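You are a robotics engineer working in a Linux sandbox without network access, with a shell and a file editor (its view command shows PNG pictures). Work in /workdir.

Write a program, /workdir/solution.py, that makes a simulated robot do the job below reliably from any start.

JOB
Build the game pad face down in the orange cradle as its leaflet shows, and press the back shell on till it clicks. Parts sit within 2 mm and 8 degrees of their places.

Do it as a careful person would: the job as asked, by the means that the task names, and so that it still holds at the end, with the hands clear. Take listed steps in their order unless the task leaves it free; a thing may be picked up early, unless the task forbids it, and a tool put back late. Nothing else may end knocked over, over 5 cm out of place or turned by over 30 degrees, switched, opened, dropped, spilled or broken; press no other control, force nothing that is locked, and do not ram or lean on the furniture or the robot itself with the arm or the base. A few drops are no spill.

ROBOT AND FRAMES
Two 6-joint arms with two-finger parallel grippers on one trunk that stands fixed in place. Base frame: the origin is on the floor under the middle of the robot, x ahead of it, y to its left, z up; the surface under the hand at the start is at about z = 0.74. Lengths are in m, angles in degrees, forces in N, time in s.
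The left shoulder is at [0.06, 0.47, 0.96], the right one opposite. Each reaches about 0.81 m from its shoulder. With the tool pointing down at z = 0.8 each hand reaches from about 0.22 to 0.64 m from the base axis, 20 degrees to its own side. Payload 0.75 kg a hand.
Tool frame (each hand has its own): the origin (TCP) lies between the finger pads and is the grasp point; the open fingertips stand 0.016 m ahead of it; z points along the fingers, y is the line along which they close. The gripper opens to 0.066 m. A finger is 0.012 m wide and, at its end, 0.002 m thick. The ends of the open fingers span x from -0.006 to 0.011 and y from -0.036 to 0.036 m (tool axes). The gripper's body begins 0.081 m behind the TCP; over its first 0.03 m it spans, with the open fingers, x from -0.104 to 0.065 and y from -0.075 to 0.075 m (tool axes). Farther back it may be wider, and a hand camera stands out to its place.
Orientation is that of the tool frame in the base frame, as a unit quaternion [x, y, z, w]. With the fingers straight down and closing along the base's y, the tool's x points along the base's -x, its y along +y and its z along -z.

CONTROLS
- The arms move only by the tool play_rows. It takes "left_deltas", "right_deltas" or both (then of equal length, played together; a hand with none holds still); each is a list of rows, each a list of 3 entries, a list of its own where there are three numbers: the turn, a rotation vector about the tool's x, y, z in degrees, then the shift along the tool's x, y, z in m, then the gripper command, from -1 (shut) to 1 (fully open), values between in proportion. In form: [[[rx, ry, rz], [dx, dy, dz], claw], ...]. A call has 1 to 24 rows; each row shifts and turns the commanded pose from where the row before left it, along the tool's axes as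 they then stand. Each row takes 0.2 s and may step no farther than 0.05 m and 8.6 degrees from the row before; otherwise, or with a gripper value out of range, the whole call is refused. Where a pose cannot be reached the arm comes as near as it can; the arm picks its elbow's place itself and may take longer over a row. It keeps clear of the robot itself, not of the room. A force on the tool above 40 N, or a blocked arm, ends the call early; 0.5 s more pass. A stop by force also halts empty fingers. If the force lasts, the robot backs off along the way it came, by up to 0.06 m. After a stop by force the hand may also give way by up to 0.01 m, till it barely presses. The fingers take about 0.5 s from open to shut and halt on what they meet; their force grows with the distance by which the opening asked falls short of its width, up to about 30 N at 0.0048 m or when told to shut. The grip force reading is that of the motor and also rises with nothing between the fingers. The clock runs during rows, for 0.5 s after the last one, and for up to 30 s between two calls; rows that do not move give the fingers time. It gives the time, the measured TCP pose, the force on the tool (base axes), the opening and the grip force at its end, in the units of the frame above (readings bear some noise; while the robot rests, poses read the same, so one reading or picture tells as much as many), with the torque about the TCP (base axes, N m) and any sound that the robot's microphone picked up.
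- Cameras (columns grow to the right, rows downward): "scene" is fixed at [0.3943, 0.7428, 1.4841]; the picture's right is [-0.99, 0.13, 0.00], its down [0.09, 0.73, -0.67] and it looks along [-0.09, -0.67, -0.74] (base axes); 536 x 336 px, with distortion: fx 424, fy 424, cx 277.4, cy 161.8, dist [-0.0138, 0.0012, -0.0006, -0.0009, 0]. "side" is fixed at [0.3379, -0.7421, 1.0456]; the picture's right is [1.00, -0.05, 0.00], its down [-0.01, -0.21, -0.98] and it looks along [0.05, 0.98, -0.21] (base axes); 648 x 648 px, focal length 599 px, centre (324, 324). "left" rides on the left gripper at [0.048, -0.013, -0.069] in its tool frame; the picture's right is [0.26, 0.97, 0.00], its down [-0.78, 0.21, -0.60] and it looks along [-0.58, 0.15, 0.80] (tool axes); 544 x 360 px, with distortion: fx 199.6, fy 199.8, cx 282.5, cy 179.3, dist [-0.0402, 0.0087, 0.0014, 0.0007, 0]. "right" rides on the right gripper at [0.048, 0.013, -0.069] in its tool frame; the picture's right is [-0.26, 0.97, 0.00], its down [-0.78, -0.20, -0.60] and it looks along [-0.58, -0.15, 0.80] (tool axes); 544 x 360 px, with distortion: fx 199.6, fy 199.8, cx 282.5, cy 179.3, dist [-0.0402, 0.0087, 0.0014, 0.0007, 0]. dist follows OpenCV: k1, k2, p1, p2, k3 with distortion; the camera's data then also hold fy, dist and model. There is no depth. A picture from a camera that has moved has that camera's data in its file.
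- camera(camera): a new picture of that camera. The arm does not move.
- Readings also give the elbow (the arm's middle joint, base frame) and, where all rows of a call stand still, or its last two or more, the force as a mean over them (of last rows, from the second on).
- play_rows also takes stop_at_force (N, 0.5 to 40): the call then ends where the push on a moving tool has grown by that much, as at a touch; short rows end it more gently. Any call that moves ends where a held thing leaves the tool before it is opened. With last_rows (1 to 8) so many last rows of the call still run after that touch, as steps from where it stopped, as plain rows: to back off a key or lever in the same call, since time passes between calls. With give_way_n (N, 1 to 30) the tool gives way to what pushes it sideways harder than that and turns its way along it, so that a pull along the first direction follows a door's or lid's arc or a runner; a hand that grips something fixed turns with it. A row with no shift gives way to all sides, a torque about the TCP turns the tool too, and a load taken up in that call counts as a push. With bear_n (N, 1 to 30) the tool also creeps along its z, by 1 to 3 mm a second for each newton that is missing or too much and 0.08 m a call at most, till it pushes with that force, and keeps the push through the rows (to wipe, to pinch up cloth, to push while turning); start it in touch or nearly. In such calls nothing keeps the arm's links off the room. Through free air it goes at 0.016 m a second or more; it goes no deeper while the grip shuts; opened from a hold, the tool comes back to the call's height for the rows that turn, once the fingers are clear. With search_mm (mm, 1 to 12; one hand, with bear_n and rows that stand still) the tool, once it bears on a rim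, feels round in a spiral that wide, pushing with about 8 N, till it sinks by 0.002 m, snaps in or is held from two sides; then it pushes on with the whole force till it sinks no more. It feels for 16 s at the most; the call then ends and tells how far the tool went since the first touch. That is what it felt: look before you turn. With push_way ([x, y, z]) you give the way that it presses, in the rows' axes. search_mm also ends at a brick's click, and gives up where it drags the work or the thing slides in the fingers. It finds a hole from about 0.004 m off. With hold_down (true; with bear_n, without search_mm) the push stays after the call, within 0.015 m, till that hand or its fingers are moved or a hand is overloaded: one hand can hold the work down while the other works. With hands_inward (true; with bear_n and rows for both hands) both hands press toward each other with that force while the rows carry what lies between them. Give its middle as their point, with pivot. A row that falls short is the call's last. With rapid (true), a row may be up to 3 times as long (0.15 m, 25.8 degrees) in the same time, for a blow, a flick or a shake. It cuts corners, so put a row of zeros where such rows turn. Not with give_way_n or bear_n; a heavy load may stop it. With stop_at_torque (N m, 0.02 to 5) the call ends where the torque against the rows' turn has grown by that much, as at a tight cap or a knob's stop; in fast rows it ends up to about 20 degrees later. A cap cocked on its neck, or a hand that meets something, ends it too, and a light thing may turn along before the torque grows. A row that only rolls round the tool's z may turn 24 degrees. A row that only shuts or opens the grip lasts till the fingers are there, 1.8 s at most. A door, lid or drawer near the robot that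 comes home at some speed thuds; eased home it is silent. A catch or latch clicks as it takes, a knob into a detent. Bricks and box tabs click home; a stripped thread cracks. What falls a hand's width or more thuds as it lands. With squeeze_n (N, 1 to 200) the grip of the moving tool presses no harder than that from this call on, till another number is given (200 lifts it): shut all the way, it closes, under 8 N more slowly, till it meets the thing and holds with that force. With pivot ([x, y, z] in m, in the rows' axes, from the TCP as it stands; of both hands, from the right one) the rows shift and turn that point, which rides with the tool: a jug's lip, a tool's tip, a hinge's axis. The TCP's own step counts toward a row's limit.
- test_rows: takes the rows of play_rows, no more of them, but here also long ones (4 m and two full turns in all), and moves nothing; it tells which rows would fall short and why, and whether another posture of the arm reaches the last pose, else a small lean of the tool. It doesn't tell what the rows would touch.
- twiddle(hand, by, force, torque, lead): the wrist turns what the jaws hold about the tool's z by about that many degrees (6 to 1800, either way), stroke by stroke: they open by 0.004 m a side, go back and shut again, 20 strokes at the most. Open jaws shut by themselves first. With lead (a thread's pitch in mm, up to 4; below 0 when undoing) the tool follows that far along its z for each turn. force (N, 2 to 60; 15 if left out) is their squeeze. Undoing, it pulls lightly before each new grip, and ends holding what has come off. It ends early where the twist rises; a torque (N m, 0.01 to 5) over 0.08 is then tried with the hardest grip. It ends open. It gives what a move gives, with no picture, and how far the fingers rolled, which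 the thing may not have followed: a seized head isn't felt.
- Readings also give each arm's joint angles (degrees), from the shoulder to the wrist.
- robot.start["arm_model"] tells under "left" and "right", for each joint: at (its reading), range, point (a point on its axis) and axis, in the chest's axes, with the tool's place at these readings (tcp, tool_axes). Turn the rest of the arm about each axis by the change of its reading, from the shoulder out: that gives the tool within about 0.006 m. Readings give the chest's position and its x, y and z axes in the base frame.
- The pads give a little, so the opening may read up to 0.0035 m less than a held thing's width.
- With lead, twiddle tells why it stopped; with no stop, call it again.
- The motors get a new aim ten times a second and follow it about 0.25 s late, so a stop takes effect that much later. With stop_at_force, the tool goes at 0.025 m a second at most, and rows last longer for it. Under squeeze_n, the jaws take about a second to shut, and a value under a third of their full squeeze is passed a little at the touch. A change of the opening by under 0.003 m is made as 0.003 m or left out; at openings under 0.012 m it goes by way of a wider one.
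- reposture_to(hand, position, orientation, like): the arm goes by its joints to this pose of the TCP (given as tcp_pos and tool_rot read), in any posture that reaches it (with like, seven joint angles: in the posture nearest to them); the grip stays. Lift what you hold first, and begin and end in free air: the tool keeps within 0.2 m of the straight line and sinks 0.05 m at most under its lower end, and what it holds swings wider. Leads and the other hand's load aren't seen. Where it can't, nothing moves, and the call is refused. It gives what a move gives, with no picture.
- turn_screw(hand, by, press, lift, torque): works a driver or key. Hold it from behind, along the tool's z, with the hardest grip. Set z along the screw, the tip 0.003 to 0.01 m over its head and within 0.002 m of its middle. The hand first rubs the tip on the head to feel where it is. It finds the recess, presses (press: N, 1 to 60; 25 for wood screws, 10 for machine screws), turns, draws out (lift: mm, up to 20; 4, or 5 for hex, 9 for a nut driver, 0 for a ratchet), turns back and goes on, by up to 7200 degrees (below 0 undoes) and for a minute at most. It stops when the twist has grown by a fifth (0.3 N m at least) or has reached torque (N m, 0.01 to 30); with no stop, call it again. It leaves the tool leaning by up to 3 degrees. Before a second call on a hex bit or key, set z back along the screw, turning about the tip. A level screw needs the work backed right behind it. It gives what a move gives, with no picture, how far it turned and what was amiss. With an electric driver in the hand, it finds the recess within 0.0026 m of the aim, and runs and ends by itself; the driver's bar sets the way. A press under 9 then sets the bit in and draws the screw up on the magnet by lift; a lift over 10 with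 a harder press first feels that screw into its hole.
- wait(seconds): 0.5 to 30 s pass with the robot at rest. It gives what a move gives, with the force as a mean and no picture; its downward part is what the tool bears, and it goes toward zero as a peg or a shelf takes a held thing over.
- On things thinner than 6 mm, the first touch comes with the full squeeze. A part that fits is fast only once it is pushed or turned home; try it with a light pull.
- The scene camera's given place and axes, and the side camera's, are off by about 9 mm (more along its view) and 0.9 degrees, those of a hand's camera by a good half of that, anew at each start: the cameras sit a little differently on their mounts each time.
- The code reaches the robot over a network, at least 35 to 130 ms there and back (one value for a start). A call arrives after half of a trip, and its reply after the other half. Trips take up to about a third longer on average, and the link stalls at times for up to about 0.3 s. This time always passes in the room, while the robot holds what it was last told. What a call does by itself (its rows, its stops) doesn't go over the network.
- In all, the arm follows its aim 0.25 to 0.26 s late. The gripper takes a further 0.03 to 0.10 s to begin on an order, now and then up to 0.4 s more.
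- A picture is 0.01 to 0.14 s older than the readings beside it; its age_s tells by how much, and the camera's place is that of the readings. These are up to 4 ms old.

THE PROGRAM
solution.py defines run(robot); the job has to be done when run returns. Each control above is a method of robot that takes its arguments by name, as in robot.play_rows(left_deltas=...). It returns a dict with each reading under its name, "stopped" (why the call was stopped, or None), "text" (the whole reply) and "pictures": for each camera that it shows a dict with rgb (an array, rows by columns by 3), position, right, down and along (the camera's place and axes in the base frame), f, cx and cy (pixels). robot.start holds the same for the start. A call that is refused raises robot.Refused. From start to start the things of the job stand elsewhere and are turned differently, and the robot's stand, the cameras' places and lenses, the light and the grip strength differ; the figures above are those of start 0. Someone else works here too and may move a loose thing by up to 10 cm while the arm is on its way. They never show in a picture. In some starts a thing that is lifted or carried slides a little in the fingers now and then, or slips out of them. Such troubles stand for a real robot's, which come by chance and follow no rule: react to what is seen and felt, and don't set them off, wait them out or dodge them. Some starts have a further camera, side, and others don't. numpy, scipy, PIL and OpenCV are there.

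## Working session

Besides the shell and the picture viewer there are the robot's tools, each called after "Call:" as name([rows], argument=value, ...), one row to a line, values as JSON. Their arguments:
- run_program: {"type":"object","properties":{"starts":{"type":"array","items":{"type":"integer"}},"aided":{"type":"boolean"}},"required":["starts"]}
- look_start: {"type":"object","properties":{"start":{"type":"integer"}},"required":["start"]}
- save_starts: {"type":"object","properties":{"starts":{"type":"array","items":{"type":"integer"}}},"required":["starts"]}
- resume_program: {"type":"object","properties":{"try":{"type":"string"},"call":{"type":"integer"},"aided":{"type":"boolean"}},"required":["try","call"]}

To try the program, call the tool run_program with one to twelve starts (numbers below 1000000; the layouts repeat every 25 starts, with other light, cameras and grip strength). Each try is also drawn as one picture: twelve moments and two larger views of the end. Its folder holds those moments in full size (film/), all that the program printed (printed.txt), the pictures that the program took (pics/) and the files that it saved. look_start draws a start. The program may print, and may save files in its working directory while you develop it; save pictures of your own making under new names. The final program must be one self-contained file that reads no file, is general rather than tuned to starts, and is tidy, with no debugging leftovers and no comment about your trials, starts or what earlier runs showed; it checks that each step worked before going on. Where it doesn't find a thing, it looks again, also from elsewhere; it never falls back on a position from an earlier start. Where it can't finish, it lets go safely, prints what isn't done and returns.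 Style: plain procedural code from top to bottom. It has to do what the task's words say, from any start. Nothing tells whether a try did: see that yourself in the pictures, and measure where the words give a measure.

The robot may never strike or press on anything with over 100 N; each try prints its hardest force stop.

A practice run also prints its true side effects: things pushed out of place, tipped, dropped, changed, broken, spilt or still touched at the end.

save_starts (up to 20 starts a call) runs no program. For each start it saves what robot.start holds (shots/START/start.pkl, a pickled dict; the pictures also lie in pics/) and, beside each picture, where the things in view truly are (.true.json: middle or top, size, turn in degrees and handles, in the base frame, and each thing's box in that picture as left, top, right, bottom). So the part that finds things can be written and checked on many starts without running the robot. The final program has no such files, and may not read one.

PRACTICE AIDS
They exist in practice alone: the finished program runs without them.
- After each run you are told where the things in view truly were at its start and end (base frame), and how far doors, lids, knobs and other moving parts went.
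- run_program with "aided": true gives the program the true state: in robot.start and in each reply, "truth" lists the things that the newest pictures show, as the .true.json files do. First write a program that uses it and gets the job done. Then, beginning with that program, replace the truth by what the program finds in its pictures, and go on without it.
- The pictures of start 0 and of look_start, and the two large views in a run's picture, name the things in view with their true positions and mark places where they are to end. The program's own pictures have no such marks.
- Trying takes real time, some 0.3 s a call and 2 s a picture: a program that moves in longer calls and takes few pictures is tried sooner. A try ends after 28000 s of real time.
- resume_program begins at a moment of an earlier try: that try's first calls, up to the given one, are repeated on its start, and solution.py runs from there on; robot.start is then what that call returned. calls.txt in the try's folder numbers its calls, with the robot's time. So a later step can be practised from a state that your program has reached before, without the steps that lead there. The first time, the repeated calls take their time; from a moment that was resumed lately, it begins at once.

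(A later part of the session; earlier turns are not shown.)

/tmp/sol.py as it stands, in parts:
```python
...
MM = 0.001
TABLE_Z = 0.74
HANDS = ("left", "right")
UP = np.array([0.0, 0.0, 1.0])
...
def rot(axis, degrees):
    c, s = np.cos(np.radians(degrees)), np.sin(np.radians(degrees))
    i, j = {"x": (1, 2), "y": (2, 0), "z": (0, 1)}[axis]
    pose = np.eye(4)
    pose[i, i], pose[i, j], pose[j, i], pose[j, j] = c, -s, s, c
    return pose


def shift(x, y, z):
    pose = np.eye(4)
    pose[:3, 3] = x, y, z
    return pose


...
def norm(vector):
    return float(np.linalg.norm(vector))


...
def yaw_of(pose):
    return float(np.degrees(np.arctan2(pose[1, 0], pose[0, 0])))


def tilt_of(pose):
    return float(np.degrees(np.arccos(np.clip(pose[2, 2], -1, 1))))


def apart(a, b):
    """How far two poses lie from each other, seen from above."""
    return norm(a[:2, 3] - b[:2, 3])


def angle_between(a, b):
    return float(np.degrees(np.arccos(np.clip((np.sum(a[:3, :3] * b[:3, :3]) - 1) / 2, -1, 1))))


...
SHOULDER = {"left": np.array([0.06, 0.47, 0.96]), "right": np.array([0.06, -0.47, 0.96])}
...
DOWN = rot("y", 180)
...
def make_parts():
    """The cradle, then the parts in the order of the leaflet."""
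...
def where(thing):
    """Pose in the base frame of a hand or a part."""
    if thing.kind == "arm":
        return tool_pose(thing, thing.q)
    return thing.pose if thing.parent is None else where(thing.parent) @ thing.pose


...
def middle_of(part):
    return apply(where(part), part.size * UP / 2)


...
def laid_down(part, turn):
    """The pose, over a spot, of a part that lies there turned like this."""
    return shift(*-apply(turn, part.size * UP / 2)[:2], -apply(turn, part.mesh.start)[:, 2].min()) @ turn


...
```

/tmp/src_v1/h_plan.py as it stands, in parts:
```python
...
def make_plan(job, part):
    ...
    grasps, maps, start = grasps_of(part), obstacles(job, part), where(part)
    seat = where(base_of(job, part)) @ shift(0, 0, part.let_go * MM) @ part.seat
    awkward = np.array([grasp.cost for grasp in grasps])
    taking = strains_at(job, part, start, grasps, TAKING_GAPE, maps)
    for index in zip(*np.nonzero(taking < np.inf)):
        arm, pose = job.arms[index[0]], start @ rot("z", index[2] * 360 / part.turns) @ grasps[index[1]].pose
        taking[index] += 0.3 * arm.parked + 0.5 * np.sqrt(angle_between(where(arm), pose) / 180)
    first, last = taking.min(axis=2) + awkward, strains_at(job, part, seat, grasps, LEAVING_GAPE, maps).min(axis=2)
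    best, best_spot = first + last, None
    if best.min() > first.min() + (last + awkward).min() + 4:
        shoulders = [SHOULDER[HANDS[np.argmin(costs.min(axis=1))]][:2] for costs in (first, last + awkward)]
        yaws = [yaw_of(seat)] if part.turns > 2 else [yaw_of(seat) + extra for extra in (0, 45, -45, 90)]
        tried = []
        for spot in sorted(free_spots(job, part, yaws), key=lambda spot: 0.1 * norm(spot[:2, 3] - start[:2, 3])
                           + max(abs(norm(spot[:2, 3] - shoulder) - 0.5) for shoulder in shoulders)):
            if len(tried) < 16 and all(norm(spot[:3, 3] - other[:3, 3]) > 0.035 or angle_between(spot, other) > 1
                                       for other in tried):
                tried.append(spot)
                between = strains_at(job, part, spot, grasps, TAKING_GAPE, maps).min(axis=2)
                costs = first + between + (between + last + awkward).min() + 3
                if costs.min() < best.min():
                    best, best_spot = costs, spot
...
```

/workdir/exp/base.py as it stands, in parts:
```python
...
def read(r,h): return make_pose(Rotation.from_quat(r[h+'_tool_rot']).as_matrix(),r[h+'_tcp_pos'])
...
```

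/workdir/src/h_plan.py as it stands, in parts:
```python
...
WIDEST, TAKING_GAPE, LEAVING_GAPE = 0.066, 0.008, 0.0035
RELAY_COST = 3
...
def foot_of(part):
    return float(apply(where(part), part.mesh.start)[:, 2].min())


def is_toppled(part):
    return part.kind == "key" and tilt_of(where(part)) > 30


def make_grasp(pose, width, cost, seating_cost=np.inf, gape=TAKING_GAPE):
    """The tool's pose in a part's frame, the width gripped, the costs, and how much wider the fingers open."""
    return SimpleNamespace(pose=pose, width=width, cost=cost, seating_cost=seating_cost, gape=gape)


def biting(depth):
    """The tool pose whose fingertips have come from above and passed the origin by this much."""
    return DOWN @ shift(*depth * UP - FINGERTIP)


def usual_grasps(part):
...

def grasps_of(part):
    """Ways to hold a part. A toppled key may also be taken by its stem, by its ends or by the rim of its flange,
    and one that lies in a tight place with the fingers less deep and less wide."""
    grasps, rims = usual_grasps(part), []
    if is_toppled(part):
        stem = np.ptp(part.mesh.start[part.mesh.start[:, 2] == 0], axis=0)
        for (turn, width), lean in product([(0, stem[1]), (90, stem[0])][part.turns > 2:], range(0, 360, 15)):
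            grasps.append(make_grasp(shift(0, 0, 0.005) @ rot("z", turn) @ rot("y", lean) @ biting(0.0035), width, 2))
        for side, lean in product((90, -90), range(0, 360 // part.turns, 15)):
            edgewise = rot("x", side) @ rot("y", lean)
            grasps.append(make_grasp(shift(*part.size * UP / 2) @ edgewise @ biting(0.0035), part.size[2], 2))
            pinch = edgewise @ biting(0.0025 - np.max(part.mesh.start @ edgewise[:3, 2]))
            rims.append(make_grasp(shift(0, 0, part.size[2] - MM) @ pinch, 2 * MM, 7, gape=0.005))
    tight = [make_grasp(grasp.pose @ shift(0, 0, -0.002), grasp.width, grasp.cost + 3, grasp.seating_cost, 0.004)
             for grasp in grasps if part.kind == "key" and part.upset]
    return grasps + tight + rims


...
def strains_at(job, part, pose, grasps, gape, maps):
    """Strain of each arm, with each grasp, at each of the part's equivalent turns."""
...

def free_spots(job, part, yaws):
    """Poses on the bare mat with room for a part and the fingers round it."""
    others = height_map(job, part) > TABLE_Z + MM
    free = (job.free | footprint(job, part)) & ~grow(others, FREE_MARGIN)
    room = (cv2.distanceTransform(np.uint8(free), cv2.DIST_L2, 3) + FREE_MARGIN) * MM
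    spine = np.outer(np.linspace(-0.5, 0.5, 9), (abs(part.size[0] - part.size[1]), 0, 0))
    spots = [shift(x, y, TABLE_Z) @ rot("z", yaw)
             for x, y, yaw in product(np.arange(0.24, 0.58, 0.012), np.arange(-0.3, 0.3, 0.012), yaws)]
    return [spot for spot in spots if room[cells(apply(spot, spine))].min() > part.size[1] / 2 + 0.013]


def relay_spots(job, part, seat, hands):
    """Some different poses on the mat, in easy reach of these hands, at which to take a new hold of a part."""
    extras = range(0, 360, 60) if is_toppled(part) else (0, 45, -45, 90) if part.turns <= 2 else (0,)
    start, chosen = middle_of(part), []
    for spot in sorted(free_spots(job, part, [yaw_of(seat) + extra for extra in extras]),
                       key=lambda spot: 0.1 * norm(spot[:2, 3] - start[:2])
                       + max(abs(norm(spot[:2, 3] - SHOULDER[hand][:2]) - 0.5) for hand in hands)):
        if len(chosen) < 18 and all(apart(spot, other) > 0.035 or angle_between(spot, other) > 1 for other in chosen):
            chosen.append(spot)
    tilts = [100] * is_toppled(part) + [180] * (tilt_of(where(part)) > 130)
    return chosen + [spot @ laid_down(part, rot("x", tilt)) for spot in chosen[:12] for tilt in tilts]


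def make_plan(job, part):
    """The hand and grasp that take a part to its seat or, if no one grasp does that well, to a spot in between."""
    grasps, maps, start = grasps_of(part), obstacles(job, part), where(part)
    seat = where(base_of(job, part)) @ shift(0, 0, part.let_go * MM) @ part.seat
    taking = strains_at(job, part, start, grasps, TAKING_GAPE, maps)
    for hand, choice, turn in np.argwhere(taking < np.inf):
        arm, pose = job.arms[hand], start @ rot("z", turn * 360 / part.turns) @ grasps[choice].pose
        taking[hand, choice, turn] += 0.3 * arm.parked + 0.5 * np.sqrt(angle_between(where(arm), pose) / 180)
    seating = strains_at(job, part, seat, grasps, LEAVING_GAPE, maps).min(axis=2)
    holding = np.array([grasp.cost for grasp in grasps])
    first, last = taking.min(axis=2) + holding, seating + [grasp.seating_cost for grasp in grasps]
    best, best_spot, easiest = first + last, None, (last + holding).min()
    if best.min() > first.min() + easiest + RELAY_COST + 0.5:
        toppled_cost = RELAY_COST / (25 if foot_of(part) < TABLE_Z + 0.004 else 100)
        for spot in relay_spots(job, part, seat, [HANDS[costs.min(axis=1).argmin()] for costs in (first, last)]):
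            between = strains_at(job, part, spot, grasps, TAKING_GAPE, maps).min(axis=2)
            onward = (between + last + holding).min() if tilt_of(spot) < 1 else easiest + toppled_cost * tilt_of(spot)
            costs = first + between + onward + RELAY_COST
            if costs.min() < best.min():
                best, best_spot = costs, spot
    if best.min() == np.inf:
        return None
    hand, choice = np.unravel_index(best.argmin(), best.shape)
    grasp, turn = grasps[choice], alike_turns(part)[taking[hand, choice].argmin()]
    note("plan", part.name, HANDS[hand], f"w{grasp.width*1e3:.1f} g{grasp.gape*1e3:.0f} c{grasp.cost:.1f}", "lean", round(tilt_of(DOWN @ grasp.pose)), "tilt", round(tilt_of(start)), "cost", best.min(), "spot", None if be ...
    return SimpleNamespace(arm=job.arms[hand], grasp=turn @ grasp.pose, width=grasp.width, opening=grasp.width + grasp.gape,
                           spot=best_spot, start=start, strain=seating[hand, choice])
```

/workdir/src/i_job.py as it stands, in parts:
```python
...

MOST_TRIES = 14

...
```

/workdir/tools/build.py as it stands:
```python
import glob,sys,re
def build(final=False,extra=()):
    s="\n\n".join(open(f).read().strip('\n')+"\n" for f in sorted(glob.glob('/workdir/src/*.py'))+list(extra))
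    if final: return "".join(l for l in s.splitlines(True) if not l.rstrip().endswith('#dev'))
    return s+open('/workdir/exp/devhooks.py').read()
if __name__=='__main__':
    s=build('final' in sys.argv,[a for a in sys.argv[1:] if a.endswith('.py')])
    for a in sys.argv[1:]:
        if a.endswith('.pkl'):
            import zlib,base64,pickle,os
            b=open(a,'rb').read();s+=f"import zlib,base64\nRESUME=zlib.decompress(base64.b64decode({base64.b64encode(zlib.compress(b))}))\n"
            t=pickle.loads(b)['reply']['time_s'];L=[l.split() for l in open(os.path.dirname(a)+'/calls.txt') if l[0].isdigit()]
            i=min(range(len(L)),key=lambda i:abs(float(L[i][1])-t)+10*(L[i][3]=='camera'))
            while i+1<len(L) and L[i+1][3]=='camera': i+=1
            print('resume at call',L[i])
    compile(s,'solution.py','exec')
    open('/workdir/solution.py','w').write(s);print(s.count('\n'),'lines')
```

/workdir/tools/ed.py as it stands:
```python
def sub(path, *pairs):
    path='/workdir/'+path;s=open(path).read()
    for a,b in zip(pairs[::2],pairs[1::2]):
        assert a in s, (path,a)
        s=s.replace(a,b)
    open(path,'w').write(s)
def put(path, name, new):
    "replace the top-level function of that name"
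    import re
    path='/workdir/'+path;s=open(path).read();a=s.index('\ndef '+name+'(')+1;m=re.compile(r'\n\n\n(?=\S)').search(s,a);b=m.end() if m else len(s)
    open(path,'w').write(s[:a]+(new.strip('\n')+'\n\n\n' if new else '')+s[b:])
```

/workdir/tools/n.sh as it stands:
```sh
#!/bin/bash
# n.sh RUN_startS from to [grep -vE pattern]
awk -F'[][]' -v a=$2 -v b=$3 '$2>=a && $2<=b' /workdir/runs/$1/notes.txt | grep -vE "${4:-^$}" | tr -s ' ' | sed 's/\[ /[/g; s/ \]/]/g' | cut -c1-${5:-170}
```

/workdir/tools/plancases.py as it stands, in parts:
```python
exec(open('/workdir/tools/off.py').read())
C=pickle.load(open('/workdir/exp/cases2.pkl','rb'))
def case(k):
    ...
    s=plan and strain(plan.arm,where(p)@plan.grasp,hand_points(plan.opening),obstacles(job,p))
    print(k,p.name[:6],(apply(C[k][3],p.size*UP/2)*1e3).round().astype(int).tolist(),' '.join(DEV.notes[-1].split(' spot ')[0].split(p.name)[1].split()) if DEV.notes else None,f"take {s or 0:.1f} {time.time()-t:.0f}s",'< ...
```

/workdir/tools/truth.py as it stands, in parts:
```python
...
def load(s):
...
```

```bash
cd /workdir && export OMP_NUM_THREADS=1 OPENBLAS_NUM_THREADS=1; bash tools/n.sh 032_start406 433 458 "recognise\|front shell" 140 | grep -v "recognise\|front shell\|menu key" | awk '!(/plan/ && p~/plan/){print} {p=$0}' | head -20; python tools/see.py 032_start406 /tmp/a.png 4 300 436:direction_key:m60 439:direction_key:m60 450:direction_key:m60 453:direction_key:m60;  bash tools/n.sh 032_start409 522 680 "x" 170 | grep "plan\|put down\|closed\|MOVED" | awk '!(/plan/ && p~/plan/){print} {p=$0}' | cut -c1-135 | head -30
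```

```text
[433] LOCATE direction key 2.84 [-4690, -4739, -4365, -4375] tilt 163 [64.29 -9.51 16.16]
[433] plan direction key right w25.3 g4 c5.0 lean 165 tilt 163 cost 31.59 spot (array([0.49, -0.22]), 180) q [40. 36. 95. -3. 31. 68.]
[436] track direction key s0.60 q0.29 n165 t0.02 d0.12 [-6.67 2.59 -0.34 0.94 -0.08 -1.19]
[436] plan direction key right w25.3 g4 c5.0 lean 165 tilt 157 cost 34.01 spot (array([0.49, -0.22]), 180) q [28. 45. 81. 38. 58. -153.]
[439] track direction key s0.85 q0.45 n175 t0.02 d0.12 [-0.09 2.09 -0.11 -1.11 0.05 -0.79]
[439] plan direction key right w25.3 g4 c5.0 lean 165 tilt 157 cost 34.62 spot (array([0.49, -0.22]), 180) q [27. 45. 80. 38. 59. -154.]
[440] nudge [0.79 2.52 -1.06 1.03 -0.63 -0.84] miss [-0.06 -0.11 -0.]
[441] track direction key s0.83 q0.47 n200 t0.02 d0.10 [-0.84 1.05 0.29 -0.57 -0.14 -0.68]
[442] nudge [1.05 2.25 -0.08 1.74 -1.95 -1.09] miss [2.72 -3.65 6.72]
[443] nudge [0.59 0.75 -0.06 0.04 -0.71 0.2] miss [3.1 -3.65 6.7]
[443] FAILED PICK
[444] nudge [-1.22 -2.26 0.15 -1.32 2.39 0.59] miss [-0.23 -0.14 0.19]
[444] plan direction key right w25.3 g4 c5.0 lean 165 tilt 156 cost 38.17 spot (array([0.49, -0.22]), 180) q [27. 46. 80. 39. 60. -154.]
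[446] track direction key s0.74 q0.43 n131 t0.02 d0.13 [-0.66 1.5 -2.82 -0.65 -0.04 -1.52]
[446] plan direction key right w25.3 g4 c5.0 lean 165 tilt 156 cost 38.29 spot (array([0.49, -0.22]), 180) q [35. 44. 77. 14. 58. 139.]
[450] track direction key s0.67 q0.32 n207 t0.02 d0.12 [1.29 -0.9 -2.74 0.11 0.58 -0.44]
[450] plan direction key right w25.3 g4 c5.0 lean 150 tilt 156 cost 38.71 spot (array([0.49, -0.21]), 100) q [45. 34. 104. -40. 18. -71.]
[453] track direction key s0.75 q0.44 n174 t0.02 d0.12 [0.88 -0.46 -1.3 0.46 -0.07 -1.87]
[453] plan direction key right w25.3 g4 c5.0 lean 150 tilt 156 cost 38.28 spot (array([0.49, -0.21]), 100) q [45. 34. 104. -41. 19. -71.]
[454] nudge [-0.43 3.44 -2.02 -2.58 -1.19 2.36] miss [-1.15 0.39 -1.32]
[522] plan teal button right w15.0 g8 c0.0 lean 96 tilt 82 cost 9.04 spot (array([0.39, -0.1]), 100) q [46. 51. 65. -6. 50. 38.]
[532] closed 13.60 of 15.00 force 32.90 [-0.9, -1.3, 0.3]
[537] put down at -0.15 TRUE [393, -100, 749] y109 t100
[540] plan teal button right w15.0 g8 c0.0 lean 96 tilt 100 cost 15.45 spot (array([0.39, -0.1]), 100) q [46. 48. 73. 3. 61. 44.]
[551] closed 13.80 of 11.10 force 32.80 [-3.1, -2.0, 0.9]
[553] plan teal button right w11.1 g4 c5.0 lean 60 tilt 80 cost 15.39 spot (array([0.4, -0.1]), 0) q [44. 60. 53. 9. 86. 25.]
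[563] closed 13.90 of 11.10 force 28.10 [2.6, 1.5, 2.2]
[565] plan teal button right w15.0 g8 c0.0 lean 96 tilt 80 cost 16.76 spot (array([0.36, -0.08]), 100) q [57. 45. 83. -28. 53. 56.]
[567] MOVED teal button TRUE [369, -105, 747] y95 t80
[569] plan teal button right w11.1 g4 c5.0 lean 60 tilt 80 cost 16.15 spot (array([0.4, -0.1]), 0) q [64. 46. 86. -40. 60. -118.]
[580] closed 13.80 of 11.10 force 28.20 [-1.7, -4.4, 4.8]
[582] plan teal button right w11.1 g4 c5.0 lean 60 tilt 80 cost 18.70 spot (array([0.4, -0.1]), 0) q [64. 47. 84. -39. 62. -117.]
[584] MOVED teal button TRUE [371, -105, 747] y68 t81
[587] plan teal button right w11.1 g4 c5.0 lean 60 tilt 80 cost 19.13 spot (array([0.4, -0.1]), 0) q [64. 47. 85. -40. 61. -118.]
[598] closed 13.50 of 11.10 force 32.90 [-2.3, -5.1, 5.7]
[600] plan teal button right w11.1 g4 c5.0 lean 60 tilt 80 cost 20.44 spot (array([0.3, 0.]), 0) q [64. 44. 91. -45. 53. -122.]
[611] closed 13.60 of 11.10 force 27.00 [-1.6, -5.2, 4.5]
[613] plan teal button right w11.1 g4 c5.0 lean 45 tilt 80 cost 17.17 spot (array([0.36, -0.07]), 0) q [67. 38. 109. -80. 37. 84.]
[623] closed 13.40 of 11.10 force 33.10 [-2.0, -3.9, 6.6]
[625] plan teal button right w11.1 g4 c5.0 lean 60 tilt 80 cost 19.44 spot (array([0.4, -0.1]), 0) q [59. 35. 105. -40. 28. -137.]
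[638] closed 13.80 of 11.10 force 32.70 [-0.3, 0.3, 2.5]
[640] plan teal button right w11.1 g8 c2.0 lean 90 tilt 80 cost 18.98 spot (array([0.36, -0.08]), 100) q [45. 52. 68. 13. 73. -15.]
[652] closed 10.20 of 11.10 force 32.70 [-2.6, 5.3, 3.6]
[657] put down at 0.32 TRUE [298, -2, 749] y-72 t101
[660] plan teal button left w15.0 g8 c0.0 lean 96 tilt 100 cost 15.54 spot (array([0.31, -0.]), 100) q [-64. 48. 73. 4. 57. -67.]
[671] closed 13.80 of 15.00 force 32.60 [1.4, -2.7, 0.1]
[676] put down at 0.54 TRUE [298, 0, 748] y-15 t98Traceback (most recent call last):
  File "/workdir/tools/see.py", line 4, in <module>
    L=pickle.load(open(glob.glob(f'/workdir/runs/{d}*/log.pkl')[0] if '_' not in d else f'/workdir/runs/{d}/log.pkl','rb'))
                  ~~~~^^^^^^^^^^^^^^^^^^^^^^^^^^^^^^^^^^^^^^^^^^^^^^^^^^^^^^^^^^^^^^^^^^^^^^^^^^^^^^^^^^^^^^^^^^^^^^^^^^^^
FileNotFoundError: [Errno 2] No such file or directory: '/workdir/runs/032_start406/log.pkl'
```

View /tmp/a.png

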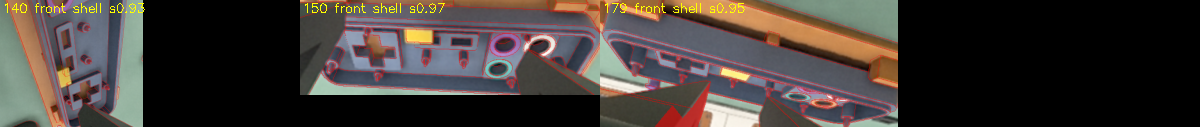

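```bash
cd /workdir && export OMP_NUM_THREADS=1 OPENBLAS_NUM_THREADS=1; python - <<'EOF'
exec(open('/workdir/tools/ed.py').read())
put('src/h_plan.py','grasps_of','''
def toppled_grasps(key):
    """A toppled key may also be taken by its stem, by one arm of a cross-shaped stem, or by its two ends."""
    grasps, stem = [], np.ptp(key.mesh.start[key.mesh.start[:, 2] == 0], axis=0)
    for lean in range(90, 271, 15):
        holds = [(0, 0, stem[1]), (0, 90, stem[0])][key.turns > 2:]
        holds += [(0.011 * np.sign(181 - lean), 0, 0.0083)] * (key.name == "direction key")
        grasps += [make_grasp(shift(x, 0, 0.004) @ rot("z", turn) @ rot("y", lean) @ biting(0.0035), width, 2)
                   for x, turn, width in holds]
    return grasps + [make_grasp(shift(*key.size * UP / 2) @ way @ biting(0.0035), key.size[2], 2) for way in edgewise(key)]


def edgewise(key):
    return [rot("x", side) @ rot("y", lean) for side in (90, -90) for lean in range(0, 360 // key.turns, 15)]


def grasps_of(part):
    """Ways to hold a part. In a tight place a key is held less deep, off its middle, or by the rim of its flange."""
    grasps = usual_grasps(part) + (toppled_grasps(part) if is_toppled(part) else [])
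    if part.kind == "key" and part.upset:
        grasps += [make_grasp(grasp.pose @ shift(aside * MM, 0, -2 * MM), grasp.width, grasp.cost + 3 + abs(aside) / 2,
                              np.inf if aside else grasp.seating_cost, 0.004)
                   for grasp in grasps for aside in (0, 3, -3)]
    for way in edgewise(part) * is_toppled(part):
        rim = way @ biting(0.0025 - np.max(part.mesh.start @ way[:3, 2]))
        grasps.append(make_grasp(shift(0, 0, part.size[2] - MM) @ rim, 2 * MM, 7, gape=0.005))
    return grasps
''')
put('src/h_plan.py','relay_spots','''
def relay_spots(job, part, seat, hands):
    """Some different poses on the mat, in easy reach of these hands, at which to take a new hold of a part."""
    extras = range(0, 360, 60) if is_toppled(part) else (0, 45, -45, 90) if part.turns <= 2 else (0,)
    start, chosen, yaws = middle_of(part), [], [yaw_of(seat) + extra for extra in extras]
    spots = is_toppled(part) and free_spots(job, part, yaws, 0.032) or free_spots(job, part, yaws)
    for spot in sorted(spots, key=lambda spot: 0.1 * norm(spot[:2, 3] - start[:2])
                       + max(abs(norm(spot[:2, 3] - SHOULDER[hand][:2]) - 0.5) for hand in hands)):
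        if len(chosen) < 18 and all(apart(spot, other) > 0.035 or angle_between(spot, other) > 1 for other in chosen):
            chosen.append(spot)
    return chosen


def best_relay(job, part, seat, grasps, maps, first, last):
    """The costs, for each hand and grasp, of going by way of the best spot on the mat, and the pose at that spot.
    A toppled key that can't be set upright at once is laid on its side, turned so that it can be next time."""
    def costs_at(spot, tilt, wanted):
        pose, costs = spot @ laid_down(part, rot("x", tilt)), np.full(first.shape, np.inf)
        chosen = [grasp for grasp, keep in zip(grasps, wanted) if keep]
        costs[:, wanted] = strains_at(job, part, pose, chosen, TAKING_GAPE, maps).min(axis=2)
        return costs

    takes, seats = first.min(axis=0) < first.min() + 12, last.min(axis=0) < last.min() + 12
    righting = np.array([grasp.cost + (tilt_of(DOWN @ grasp.pose) / 40) ** 4 for grasp in grasps])
    tilts = [0] + [100] * is_toppled(part) + [180] * (tilt_of(where(part)) > 130)
    delay, choices = RELAY_COST / (35 if foot_of(part) < TABLE_Z + 0.004 else 100), [(first + np.inf, None)]
    for spot in relay_spots(job, part, seat, [HANDS[costs.min(axis=1).argmin()] for costs in (first, last)]):
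        upright = (costs_at(spot, 0, seats) + last).min()
        lying = is_toppled(part) and (costs_at(spot, 80, righting < 2) + righting).min()
        choices += [(first + costs_at(spot, tilt, takes) + upright + (tilt > 0 and lying + delay * tilt) + RELAY_COST,
                     spot @ laid_down(part, rot("x", tilt))) for tilt in tilts]
    return min(choices, key=lambda choice: choice[0].min())
''')
sub('src/h_plan.py','def free_spots(job, part, yaws):','def free_spots(job, part, yaws, margin=0.013):','part.size[1] / 2 + 0.013]','part.size[1] / 2 + margin]')
s=open('src/h_plan.py').read();a=s.index('    best, best_spot, easiest =');b=s.index('    if best.min() == np.inf:')
s=s[:a]+'''    best, best_spot = first + last, None
    if best.min() > first.min() + (last + holding).min() + RELAY_COST + 0.5:
        costs, spot = best_relay(job, part, seat, grasps, maps, first, last + holding)
        if costs.min() < best.min():
            best, best_spot = costs, spot
'''+s[b:]
open('src/h_plan.py','w').write(s)
sub('tools/plancases.py',"DEV.notes[-1].split(' spot ')[0]","DEV.notes[-1].split(' q ')[0].replace('array','')")
import pickle
exec(open('/workdir/tools/off.py').read())
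C=pickle.load(open('exp/cases2.pkl','rb'))[:43]
C+=[('030_start405',2,0,shift(.014,-.019,.003))]
p=make_parts()[4];C+=[('030_start406',4,0,shift(.0643,-.0095,.0162)@rot('z',a)@rot('x',156)@rot('z',20)@shift(*-p.size*UP/2)) for a in (0,90,180,270)]
pickle.dump(C,open('exp/cases2.pkl','wb'))
EOF
ls runs | grep 030 | tr '\n' ' '; timeout 570 python tools/plancases.py 0 2 3 5 9 13 14 16 21 28 30 32 37 41 43 44 45 46 47 | cut -c1-130
```

```text
030_start313 030_start400 030_start401 030_start402 030_start403 030_start404 030_start405 030_start406 030_start407 030_start408 030_start409 030_start410 0 second [7, 15, 10] left w11.4 g8 c2.0 lean 150 tilt 177 cost 13.82 spot (([0.52, 0.28]), 100) take 1.3 1s 
2 teal b [-73, -8, 10] left w2.0 g5 c7.0 lean 90 tilt 82 cost 17.00 spot (([0.52, 0.28]), 100) take 1.6 3s 
3 second [0, 18, 9] right w9.4 g4 c3.0 lean 46 tilt 83 cost 34.05 spot None take 22.6 1s <<<
5 teal b [-17, 10, 10] left w14.4 g4 c5.0 lean 90 tilt 82 cost 14.72 spot (([0.53, 0.29]), 100) take 1.4 3s 
9 second [1, 8, 7] right w2.0 g5 c7.0 lean 90 tilt 86 cost 16.86 spot (([ 0.36, -0.07]), 100) take 0.9 1s 
13 direct [67, -6, 21] right w8.3 g8 c2.0 lean 105 tilt 113 cost 12.87 spot (([ 0.49, -0.11]), 100) take 0.3 2s 
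14 teal b [-30, 4, 17] left w11.1 g8 c2.0 lean 135 tilt 179 cost 12.41 spot (([0.5 , 0.23]), 100) take 1.3 6s 
16 direct [31, 5, 16] right w25.3 g8 c2.0 lean 165 tilt 177 cost 13.14 spot (([ 0.5 , -0.25]), 180) take 0.2 3s 
21 orange [-35, -5, 14] left w15.0 g8 c0.0 lean 82 tilt 106 cost 11.31 spot (([0.39, 0.08]), 100) take 1.9 3s 
28 second [3, 4, 7] right w2.0 g5 c7.0 lean 90 tilt 85 cost 15.98 spot (([ 0.56, -0.27]), 100) take 0.2 1s 
30 orange [-68, -6, 13] right w11.1 g4 c5.0 lean 120 tilt 114 cost 15.07 spot (([ 0.56, -0.31]), 100) take 1.8 3s 
32 first  [-11, -78, -5] left w11.4 g8 c2.0 lean 150 tilt 178 cost 19.23 spot (([0.48, 0.21]), 100) take 1.3 1s 
37 orange [-51, 5, 16] right w15.0 g8 c0.0 lean 96 tilt 82 cost 9.60 spot (([ 0.37, -0.01]), 100) take 0.4 5s 
41 teal b [-15, 16, 9] right w15.0 g4 c4.5 lean 46 tilt 81 cost 12.98 spot (([0.32, 0.02]), 0) take 3.2 3s 
43 first  [14, -19, 10] left w15.0 g4 c3.0 lean 27 tilt 0 cost 6.41 spot None take 1.8 0s 
44 direct [64, -10, 16] right w8.3 g8 c2.0 lean 135 tilt 156 cost 11.86 spot (([ 0.47, -0.23]), 100) take 0.3 3s 
45 direct [64, -10, 16] right w8.3 g8 c2.0 lean 135 tilt 156 cost 12.71 spot (([ 0.47, -0.23]), 100) take 1.3 3s 
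46 direct [64, -10, 16] right w8.3 g8 c2.0 lean 135 tilt 156 cost 11.61 spot (([ 0.47, -0.23]), 100) take 0.4 3s 
47 direct [64, -10, 16] right w8.3 g8 c2.0 lean 165 tilt 156 cost 13.21 spot (([ 0.47, -0.23]), 180) take 0.1 3s 
```

```bash
cd /workdir && export OMP_NUM_THREADS=1 OPENBLAS_NUM_THREADS=1; sed -i 's/^MOST_TRIES = 14/MOST_TRIES = 20/' src/i_job.py; cp -r src exp/src033; python tools/build.py exp/drops2.py; df -h /workdir | tail -1; du -sh runs
```

```text
2180 lines
/dev/vda        252G  8.8G   73G  11% /
6.9G	runs
```

Call:
run_program(starts=[405,406,409,411,412,413,414,415], aided=true)

```text
start 405: the program ran to its end; ended at 1047 s after 678 calls; force stops 0; side effects: none; picture: runs/033_start405/film.png
truly, at the start (base frame, m): front shell middle [0.408, 0.095, 0.752], turned -88.0 degrees; direction key middle [0.511, 0.219, 0.747], turned 161.0 degrees; pad button middle [0.478, 0.159, 0.747], turned 6.0 degrees; pad button middle [0.347, -0.184, 0.747], turned -23.0 degrees; pad button middle [0.588, -0.01, 0.747], turned 59.0 degrees; pad button middle [0.62, -0.046, 0.747], turned 71.0 degrees; menu key middle [0.346, 0.267, 0.747], turned 76.0 degrees; menu key middle [0.481, 0.277, 0.747], turned 54.0 degrees; direction contact pad middle [0.324, 0.215, 0.749], turned -88.0 degrees; button contact pad middle [0.414, 0.223, 0.742], turned -84.0 degrees; menu contact pad middle [0.321, 0.12, 0.75], turned -64.0 degrees; pad circuit board middle [0.321, -0.061, 0.753], turned -97.0 degrees; back shell middle [0.428, -0.117, 0.748], turned -87.0 degrees; clock oscillator middle [0.465, -0.275, 0.751], turned -90.0 degrees; program chip middle [0.52, -0.275, 0.749], turned -90.0 degrees; relay middle [0.465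, -0.34, 0.758], turned -90.0 degrees
truly, at the end (base frame, m): front shell middle [0.513, 0.035, 0.763], turned -90.0 degrees; direction key middle [0.513, -0.01, 0.755], turned 90.0 degrees; pad button middle [0.523, 0.09, 0.755], turned 123.0 degrees; pad button middle [0.523, 0.07, 0.755], turned -120.0 degrees; pad button middle [0.503, 0.09, 0.755], turned 175.0 degrees; pad button middle [0.523, 0.068, 0.77], turned 168.0 degrees; menu key middle [0.502, 0.026, 0.755], turned 90.0 degrees; menu key middle [0.502, 0.045, 0.755], turned 90.0 degrees; direction contact pad middle [0.324, 0.215, 0.749], turned -88.0 degrees; button contact pad middle [0.414, 0.223, 0.742], turned -84.0 degrees; menu contact pad middle [0.321, 0.12, 0.75], turned -64.0 degrees; pad circuit board middle [0.321, -0.061, 0.753], turned -97.0 degrees; back shell middle [0.428, -0.117, 0.748], turned -87.0 degrees; memory module middle [0.41, -0.435, 0.757], turned -90.0 degrees; memory module middle [0.465, -0.435, 0.757], turned -90.0 degrees; relay middle [0.465, -0.34, 0.758], turned -90.0 degrees
gave up teal button
The game pad is not finished. Not fitted: teal button, purple button, menu contact pad, direction contact pad, button contact pad, circuit board, back shell

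start 406: the program ran to its end; ended at 1021 s after 684 calls; force stops 0; side effects: none; picture: runs/033_start406/film.png
truly, at the start (base frame, m): front shell middle [0.535, 0.232, 0.752], turned 21.0 degrees; direction key middle [0.468, 0.078, 0.747], turned -91.0 degrees; pad button middle [0.383, -0.275, 0.747], turned 61.0 degrees; pad button middle [0.54, -0.142, 0.747], turned 48.0 degrees; pad button middle [0.578, -0.097, 0.747], turned 46.0 degrees; pad button middle [0.225, -0.093, 0.747], turned 88.0 degrees; menu key middle [0.224, 0.028, 0.747], turned -74.0 degrees; menu key middle [0.537, -0.003, 0.747], turned -136.0 degrees; direction contact pad middle [0.369, 0.004, 0.742], turned -74.0 degrees; button contact pad middle [0.297, 0.027, 0.748], turned -95.0 degrees; menu contact pad middle [0.254, -0.037, 0.747], turned -100.0 degrees; pad circuit board middle [0.274, -0.167, 0.753], turned -89.0 degrees; back shell middle [0.362, -0.127, 0.748], turned -76.0 degrees; clock oscillator middle [0.415, -0.375, 0.751], turned -90.0 degrees; program chip middle [0.47, -0.375, 0.749], turned -90.0 degrees; relay middle [0.415, -0.44, 0.758], turned -90.0 degrees
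truly, at the end (base frame, m): front shell middle [0.463, -0.065, 0.763], turned -90.0 degrees; direction key middle [0.463, -0.11, 0.755], turned 90.0 degrees; pad button middle [0.473, -0.01, 0.755], turned -50.0 degrees; pad button middle [0.473, -0.03, 0.755], turned -101.0 degrees; pad button middle [0.452, -0.01, 0.755], turned 52.0 degrees; pad button middle [0.453, -0.029, 0.755], turned 154.0 degrees; menu key middle [0.452, -0.074, 0.755], turned 90.0 degrees; menu key middle [0.451, -0.055, 0.755], turned -90.0 degrees; direction contact pad middle [0.369, 0.004, 0.742], turned -74.0 degrees; button contact pad middle [0.297, 0.027, 0.748], turned -95.0 degrees; menu contact pad middle [0.254, -0.037, 0.747], turned -100.0 degrees; pad circuit board middle [0.274, -0.167, 0.753], turned -89.0 degrees; back shell middle [0.362, -0.127, 0.748], turned -76.0 degrees; relay middle [0.415, -0.44, 0.758], turned -90.0 degrees; memory module middle [0.36, -0.535, 0.757], turned -90.0 degrees; clock oscillator middle [0.415, -0.375, 0.751], turned -90.0 degrees
The game pad is not finished. Not fitted: menu contact pad, direction contact pad, button contact pad, circuit board, back shell

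start 409: the program ran to its end; ended at 829 s after 542 calls; force stops 0; side effects: none; picture: runs/033_start409/film.png
truly, at the start (base frame, m): front shell middle [0.431, 0.213, 0.752], turned -134.0 degrees; direction key middle [0.569, 0.162, 0.747], turned 116.0 degrees; pad button middle [0.342, -0.074, 0.747], turned 4.0 degrees; pad button middle [0.577, 0.045, 0.747], turned 65.0 degrees; pad button middle [0.561, -0.104, 0.747], turned -88.0 degrees; pad button middle [0.542, -0.265, 0.747], turned -11.0 degrees; menu key middle [0.602, 0.229, 0.747], turned 141.0 degrees; menu key middle [0.495, -0.207, 0.747], turned -45.0 degrees; direction contact pad middle [0.365, 0.057, 0.742], turned -116.0 degrees; button contact pad middle [0.293, 0.099, 0.748], turned -89.0 degrees; menu contact pad middle [0.26, -0.011, 0.742], turned -82.0 degrees; pad circuit board middle [0.246, -0.161, 0.75], turned -90.0 degrees; back shell middle [0.35, -0.2, 0.748], turned -96.0 degrees; clock oscillator middle [0.415, -0.375, 0.751], turned -90.0 degrees; program chip middle [0.47, -0.375, 0.749], turned -90.0 degrees; pink cloth middle [0.466, 0.383, 0.759], its own corners [[0.438, 0.344, 0.741], [0.393, 0.415, 0.76], [0.396, 0.357, 0.757], [0.597, 0.319, 0.757]], 23% lying open
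truly, at the end (base frame, m): front shell middle [0.463, -0.065, 0.763], turned -90.0 degrees; direction key middle [0.462, -0.11, 0.755], turned 90.0 degrees; pad button middle [0.473, -0.01, 0.755], turned 67.0 degrees; pad button middle [0.473, -0.03, 0.755], turned 55.0 degrees; pad button middle [0.453, -0.01, 0.755], turned -7.0 degrees; pad button middle [0.453, -0.03, 0.755], turned -95.0 degrees; menu key middle [0.451, -0.075, 0.755], turned 90.0 degrees; menu key middle [0.452, -0.055, 0.755], turned 90.0 degrees; direction contact pad middle [0.365, 0.057, 0.742], turned -116.0 degrees; button contact pad middle [0.293, 0.099, 0.748], turned -89.0 degrees; menu contact pad middle [0.26, -0.011, 0.742], turned -82.0 degrees; pad circuit board middle [0.246, -0.161, 0.75], turned -90.0 degrees; back shell middle [0.35, -0.2, 0.748], turned -96.0 degrees; relay middle [0.415, -0.44, 0.758], turned -90.0 degrees; memory module middle [0.36, -0.535, 0.757], turned -90.0 degrees; clock oscillator middle [0.415, -0.375, 0.751], turned -90.0 degrees
The game pad is not finished. Not fitted: menu contact pad, direction contact pad, button contact pad, circuit board, back shell

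start 411: the program ran to its end; ended at 235 s after 149 calls; force stops 0; side effects: none; picture: runs/033_start411/film.png
truly, at the start (base frame, m): front shell middle [0.394, 0.083, 0.752], turned -102.0 degrees; direction key middle [0.563, -0.011, 0.747], turned -137.0 degrees; pad button middle [0.583, -0.187, 0.747], turned -128.0 degrees; pad button middle [0.486, -0.212, 0.747], turned 83.0 degrees; pad button middle [0.539, -0.083, 0.747], turned -97.0 degrees; pad button middle [0.615, -0.277, 0.747], turned -32.0 degrees; menu key middle [0.525, -0.18, 0.747], turned -94.0 degrees; menu key middle [0.491, 0.07, 0.747], turned -114.0 degrees; direction contact pad middle [0.287, 0.16, 0.742], turned -76.0 degrees; button contact pad middle [0.249, 0.026, 0.748], turned -80.0 degrees; menu contact pad middle [0.266, -0.049, 0.75], turned -86.0 degrees; pad circuit board middle [0.268, -0.2, 0.753], turned -100.0 degrees; back shell middle [0.367, -0.147, 0.748], turned -82.0 degrees; clock oscillator middle [0.415, -0.375, 0.751], turned -90.0 degrees; program chip middle [0.47, -0.375, 0.749], turned -90.0 degrees; relay middle [0.415, -0.44, 0.758], turned -90.0 degrees
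truly, at the end (base frame, m): front shell middle [0.463, -0.065, 0.763], turned -90.0 degrees; direction key middle [0.563, -0.011, 0.747], turned -137.0 degrees; pad button middle [0.583, -0.187, 0.747], turned -128.0 degrees; pad button middle [0.486, -0.212, 0.747], turned 83.0 degrees; pad button middle [0.539, -0.083, 0.747], turned -97.0 degrees; pad button middle [0.615, -0.277, 0.747], turned -32.0 degrees; menu key middle [0.452, -0.055, 0.755], turned -90.0 degrees; menu key middle [0.476, -0.05, 0.761], turned -171.0 degrees; direction contact pad middle [0.287, 0.16, 0.742], turned -76.0 degrees; button contact pad middle [0.249, 0.026, 0.748], turned -80.0 degrees; menu contact pad middle [0.266, -0.049, 0.75], turned -86.0 degrees; pad circuit board middle [0.268, -0.2, 0.753], turned -100.0 degrees; back shell middle [0.367, -0.147, 0.748], turned -82.0 degrees; relay middle [0.415, -0.44, 0.758], turned -90.0 degrees; memory module middle [0.36, -0.535, 0.757], turned -90.0 degrees; clock oscillator middle [0.415, -0.375, 0.751], turned -90.0 degrees
gave up second menu key
The game pad is not finished. Not fitted: second menu key, direction key, orange button, teal button, white button, purple button, menu contact pad, direction contact pad, button contact pad, circuit board, back shell

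start 412: the program ran to its end; ended at 622 s after 429 calls; force stops 0; side effects: none; picture: runs/033_start412/film.png
truly, at the start (base frame, m): front shell middle [0.461, 0.302, 0.752], turned 92.0 degrees; direction key middle [0.541, -0.029, 0.747], turned -41.0 degrees; pad button middle [0.506, -0.112, 0.747], turned 167.0 degrees; pad button middle [0.354, 0.097, 0.747], turned 46.0 degrees; pad button middle [0.377, 0.048, 0.747], turned 2.0 degrees; pad button middle [0.274, -0.178, 0.747], turned 129.0 degrees; menu key middle [0.533, 0.126, 0.747], turned -149.0 degrees; menu key middle [0.441, -0.159, 0.747], turned -54.0 degrees; direction contact pad middle [0.383, 0.254, 0.742], turned -92.0 degrees; button contact pad middle [0.365, 0.176, 0.742], turned -54.0 degrees; menu contact pad middle [0.232, 0.035, 0.742], turned -91.0 degrees; pad circuit board middle [0.298, -0.056, 0.751], turned -92.0 degrees; back shell middle [0.37, -0.068, 0.748], turned -88.0 degrees; pink cloth middle [0.466, 0.483, 0.759], its own corners [[0.438, 0.444, 0.741], [0.393, 0.515, 0.76], [0.396, 0.457, 0.757], [0.597, 0.419, 0.757]], 23% lying open; clock oscillator middle [0.415, -0.275, 0.751], turned -90.0 degrees; program chip middle [0.47, -0.275, 0.749], turned -90.0 degrees
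truly, at the end (base frame, m): front shell middle [0.463, 0.035, 0.763], turned -90.0 degrees; direction key middle [0.464, -0.01, 0.755], turned 0.0 degrees; pad button middle [0.473, 0.09, 0.755], turned -63.0 degrees; pad button middle [0.474, 0.07, 0.755], turned 135.0 degrees; pad button middle [0.453, 0.09, 0.755], turned 4.0 degrees; pad button middle [0.454, 0.07, 0.755], turned 13.0 degrees; menu key middle [0.453, 0.026, 0.755], turned -90.0 degrees; menu key middle [0.453, 0.045, 0.755], turned -90.0 degrees; direction contact pad middle [0.383, 0.254, 0.742], turned -92.0 degrees; button contact pad middle [0.365, 0.176, 0.742], turned -54.0 degrees; menu contact pad middle [0.232, 0.035, 0.742], turned -91.0 degrees; pad circuit board middle [0.298, -0.056, 0.751], turned -92.0 degrees; back shell middle [0.37, -0.068, 0.748], turned -88.0 degrees; memory module middle [0.36, -0.435, 0.757], turned -90.0 degrees; memory module middle [0.415, -0.435, 0.757], turned -90.0 degrees; relay middle [0.415, -0.34, 0.758], turned -90.0 degrees
The game pad is not finished. Not fitted: menu contact pad, direction contact pad, button contact pad, circuit board, back shell

start 413: the program ran to its end; ended at 1453 s after 885 calls; force stops 0; side effects: none; picture: runs/033_start413/film.png
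truly, at the start (base frame, m): front shell middle [0.355, 0.13, 0.752], turned -79.0 degrees; direction key middle [0.358, 0.373, 0.747], turned -156.0 degrees; pad button middle [0.551, -0.134, 0.747], turned 45.0 degrees; pad button middle [0.54, 0.06, 0.747], turned -138.0 degrees; pad button middle [0.485, 0.223, 0.747], turned -123.0 degrees; pad button middle [0.483, -0.112, 0.747], turned 178.0 degrees; menu key middle [0.426, 0.156, 0.747], turned 35.0 degrees; menu key middle [0.48, 0.278, 0.747], turned 13.0 degrees; direction contact pad middle [0.358, 0.314, 0.742], turned -87.0 degrees; button contact pad middle [0.249, 0.161, 0.742], turned -90.0 degrees; menu contact pad middle [0.272, 0.038, 0.748], turned -80.0 degrees; pad circuit board middle [0.267, -0.093, 0.753], turned -85.0 degrees; back shell middle [0.374, -0.083, 0.748], turned -85.0 degrees; clock oscillator middle [0.415, -0.275, 0.751], turned -90.0 degrees; pink cloth middle [0.466, 0.483, 0.759], its own corners [[0.438, 0.444, 0.741], [0.393, 0.515, 0.76], [0.396, 0.457, 0.757], [0.597, 0.419, 0.757]], 23% lying open; program chip middle [0.47, -0.275, 0.749], turned -90.0 degrees
truly, at the end (base frame, m): front shell middle [0.382, 0.105, 0.755], turned -122.0 degrees; direction key middle [0.367, 0.104, 0.763], turned -78.0 degrees; pad button middle [0.551, -0.134, 0.747], turned 45.0 degrees; pad button middle [0.54, 0.06, 0.747], turned -138.0 degrees; pad button middle [0.485, 0.223, 0.747], turned -123.0 degrees; pad button middle [0.483, -0.112, 0.747], turned 178.0 degrees; menu key middle [0.378, 0.118, 0.747], turned -120.0 degrees; menu key middle [0.368, 0.102, 0.747], turned -122.0 degrees; direction contact pad middle [0.358, 0.314, 0.742], turned -87.0 degrees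; button contact pad middle [0.249, 0.161, 0.742], turned -90.0 degrees; menu contact pad middle [0.272, 0.038, 0.748], turned -80.0 degrees; pad circuit board middle [0.267, -0.093, 0.753], turned -85.0 degrees; back shell middle [0.372, -0.086, 0.748], turned -84.0 degrees; memory module middle [0.36, -0.435, 0.757], turned -90.0 degrees; memory module middle [0.415, -0.435, 0.757], turned -90.0 degrees; relay middle [0.415, -0.34, 0.758], turned -90.0 degrees
gave up first menu key
The game pad is not finished. Not fitted: first menu key, second menu key, direction key, orange button, teal button, white button, purple button, menu contact pad, direction contact pad, button contact pad, circuit board, back shell

start 414: the program ran to its end; ended at 683 s after 450 calls; force stops 0; side effects: none; picture: runs/033_start414/film.png
truly, at the start (base frame, m): front shell middle [0.353, 0.037, 0.752], turned -94.0 degrees; direction key middle [0.367, 0.205, 0.747], turned -52.0 degrees; pad button middle [0.465, -0.236, 0.747], turned -170.0 degrees; pad button middle [0.551, 0.041, 0.747], turned 2.0 degrees; pad button middle [0.531, -0.226, 0.747], turned 50.0 degrees; pad button middle [0.515, -0.266, 0.747], turned -106.0 degrees; menu key middle [0.54, 0.243, 0.747], turned -14.0 degrees; menu key middle [0.223, -0.057, 0.747], turned -116.0 degrees; direction contact pad middle [0.26, 0.121, 0.748], turned -90.0 degrees; button contact pad middle [0.272, 0.045, 0.748], turned -87.0 degrees; menu contact pad middle [0.254, -0.011, 0.742], turned -88.0 degrees; pad circuit board middle [0.273, -0.18, 0.753], turned -90.0 degrees; back shell middle [0.352, -0.189, 0.748], turned -96.0 degrees; pink cloth middle [0.466, 0.383, 0.759], its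 own corners [[0.438, 0.344, 0.741], [0.393, 0.415, 0.76], [0.396, 0.357, 0.757], [0.597, 0.319, 0.757]], 23% lying open; clock oscillator middle [0.415, -0.375, 0.751], turned -90.0 degrees
truly, at the end (base frame, m): front shell middle [0.463, -0.065, 0.763], turned -90.0 degrees; direction key middle [0.463, -0.11, 0.755], turned 0.0 degrees; pad button middle [0.472, -0.01, 0.755], turned 62.0 degrees; pad button middle [0.472, -0.03, 0.755], turned 22.0 degrees; pad button middle [0.453, -0.01, 0.755], turned -3.0 degrees; pad button middle [0.453, -0.03, 0.755], turned 26.0 degrees; menu key middle [0.452, -0.074, 0.755], turned -91.0 degrees; menu key middle [0.451, -0.055, 0.755], turned -90.0 degrees; direction contact pad middle [0.26, 0.121, 0.748], turned -90.0 degrees; button contact pad middle [0.272, 0.045, 0.748], turned -87.0 degrees; menu contact pad middle [0.254, -0.011, 0.742], turned -88.0 degrees; pad circuit board middle [0.273, -0.18, 0.753], turned -90.0 degrees; back shell middle [0.352, -0.189, 0.748], turned -96.0 degrees; relay middle [0.415, -0.44, 0.758], turned -90.0 degrees; memory module middle [0.36, -0.535, 0.757], turned -90.0 degrees; clock oscillator middle [0.415, -0.375, 0.751], turned -90.0 degrees
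The game pad is not finished. Not fitted: menu contact pad, direction contact pad, button contact pad, circuit board, back shell

start 415: the program ran to its end; ended at 140 s after 81 calls; force stops 0; side effects: none; picture: runs/033_start415/film.png
truly, at the start (base frame, m): front shell middle [0.391, 0.276, 0.752], turned 160.0 degrees; direction key middle [0.638, 0.055, 0.747], turned 26.0 degrees; pad button middle [0.662, -0.095, 0.747], turned -105.0 degrees; pad button middle [0.625, -0.123, 0.747], turned -149.0 degrees; pad button middle [0.657, -0.18, 0.747], turned 29.0 degrees; pad button middle [0.436, -0.212, 0.747], turned -136.0 degrees; menu key middle [0.491, 0.149, 0.747], turned -105.0 degrees; menu key middle [0.468, 0.187, 0.747], turned -153.0 degrees; direction contact pad middle [0.425, 0.133, 0.742], turned -67.0 degrees; button contact pad middle [0.411, 0.059, 0.742], turned -69.0 degrees; menu contact pad middle [0.321, 0.01, 0.75], turned -126.0 degrees; pad circuit board middle [0.313, -0.117, 0.753], turned -86.0 degrees; back shell middle [0.405, -0.069, 0.748], turned -94.0 degrees; pink cloth middle [0.516, 0.433, 0.759], its own corners [[0.488, 0.394, 0.741], [0.443, 0.465, 0.76], [0.446, 0.407, 0.757], [0.647, 0.369, 0.757]], 23% lying open; clock oscillator middle [0.465, -0.325, 0.751], turned -90.0 degrees
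truly, at the end (base frame, m): front shell middle [0.513, -0.015, 0.763], turned -90.0 degrees; direction key middle [0.638, 0.055, 0.747], turned 26.0 degrees; pad button middle [0.662, -0.095, 0.747], turned -105.0 degrees; pad button middle [0.625, -0.123, 0.747], turned -149.0 degrees; pad button middle [0.657, -0.18, 0.747], turned 29.0 degrees; pad button middle [0.436, -0.212, 0.747], turned -136.0 degrees; menu key middle [0.524, 0.02, 0.762], turned 160.0 degrees; menu key middle [0.468, 0.187, 0.747], turned -153.0 degrees; direction contact pad middle [0.425, 0.133, 0.742], turned -67.0 degrees; button contact pad middle [0.411, 0.059, 0.742], turned -69.0 degrees; menu contact pad middle [0.321, 0.01, 0.75], turned -126.0 degrees; pad circuit board middle [0.313, -0.117, 0.753], turned -86.0 degrees; back shell middle [0.405, -0.069, 0.748], turned -94.0 degrees; memory module middle [0.41, -0.485, 0.757], turned -90.0 degrees; relay middle [0.465, -0.39, 0.758], turned -90.0 degrees; memory module middle [0.465, -0.485, 0.757], turned -90.0 degrees
gave up first menu key
The game pad is not finished. Not fitted: first menu key, second menu key, direction key, orange button, teal button, white button, purple button, menu contact pad, direction contact pad, button contact pad, circuit board, back shell
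```

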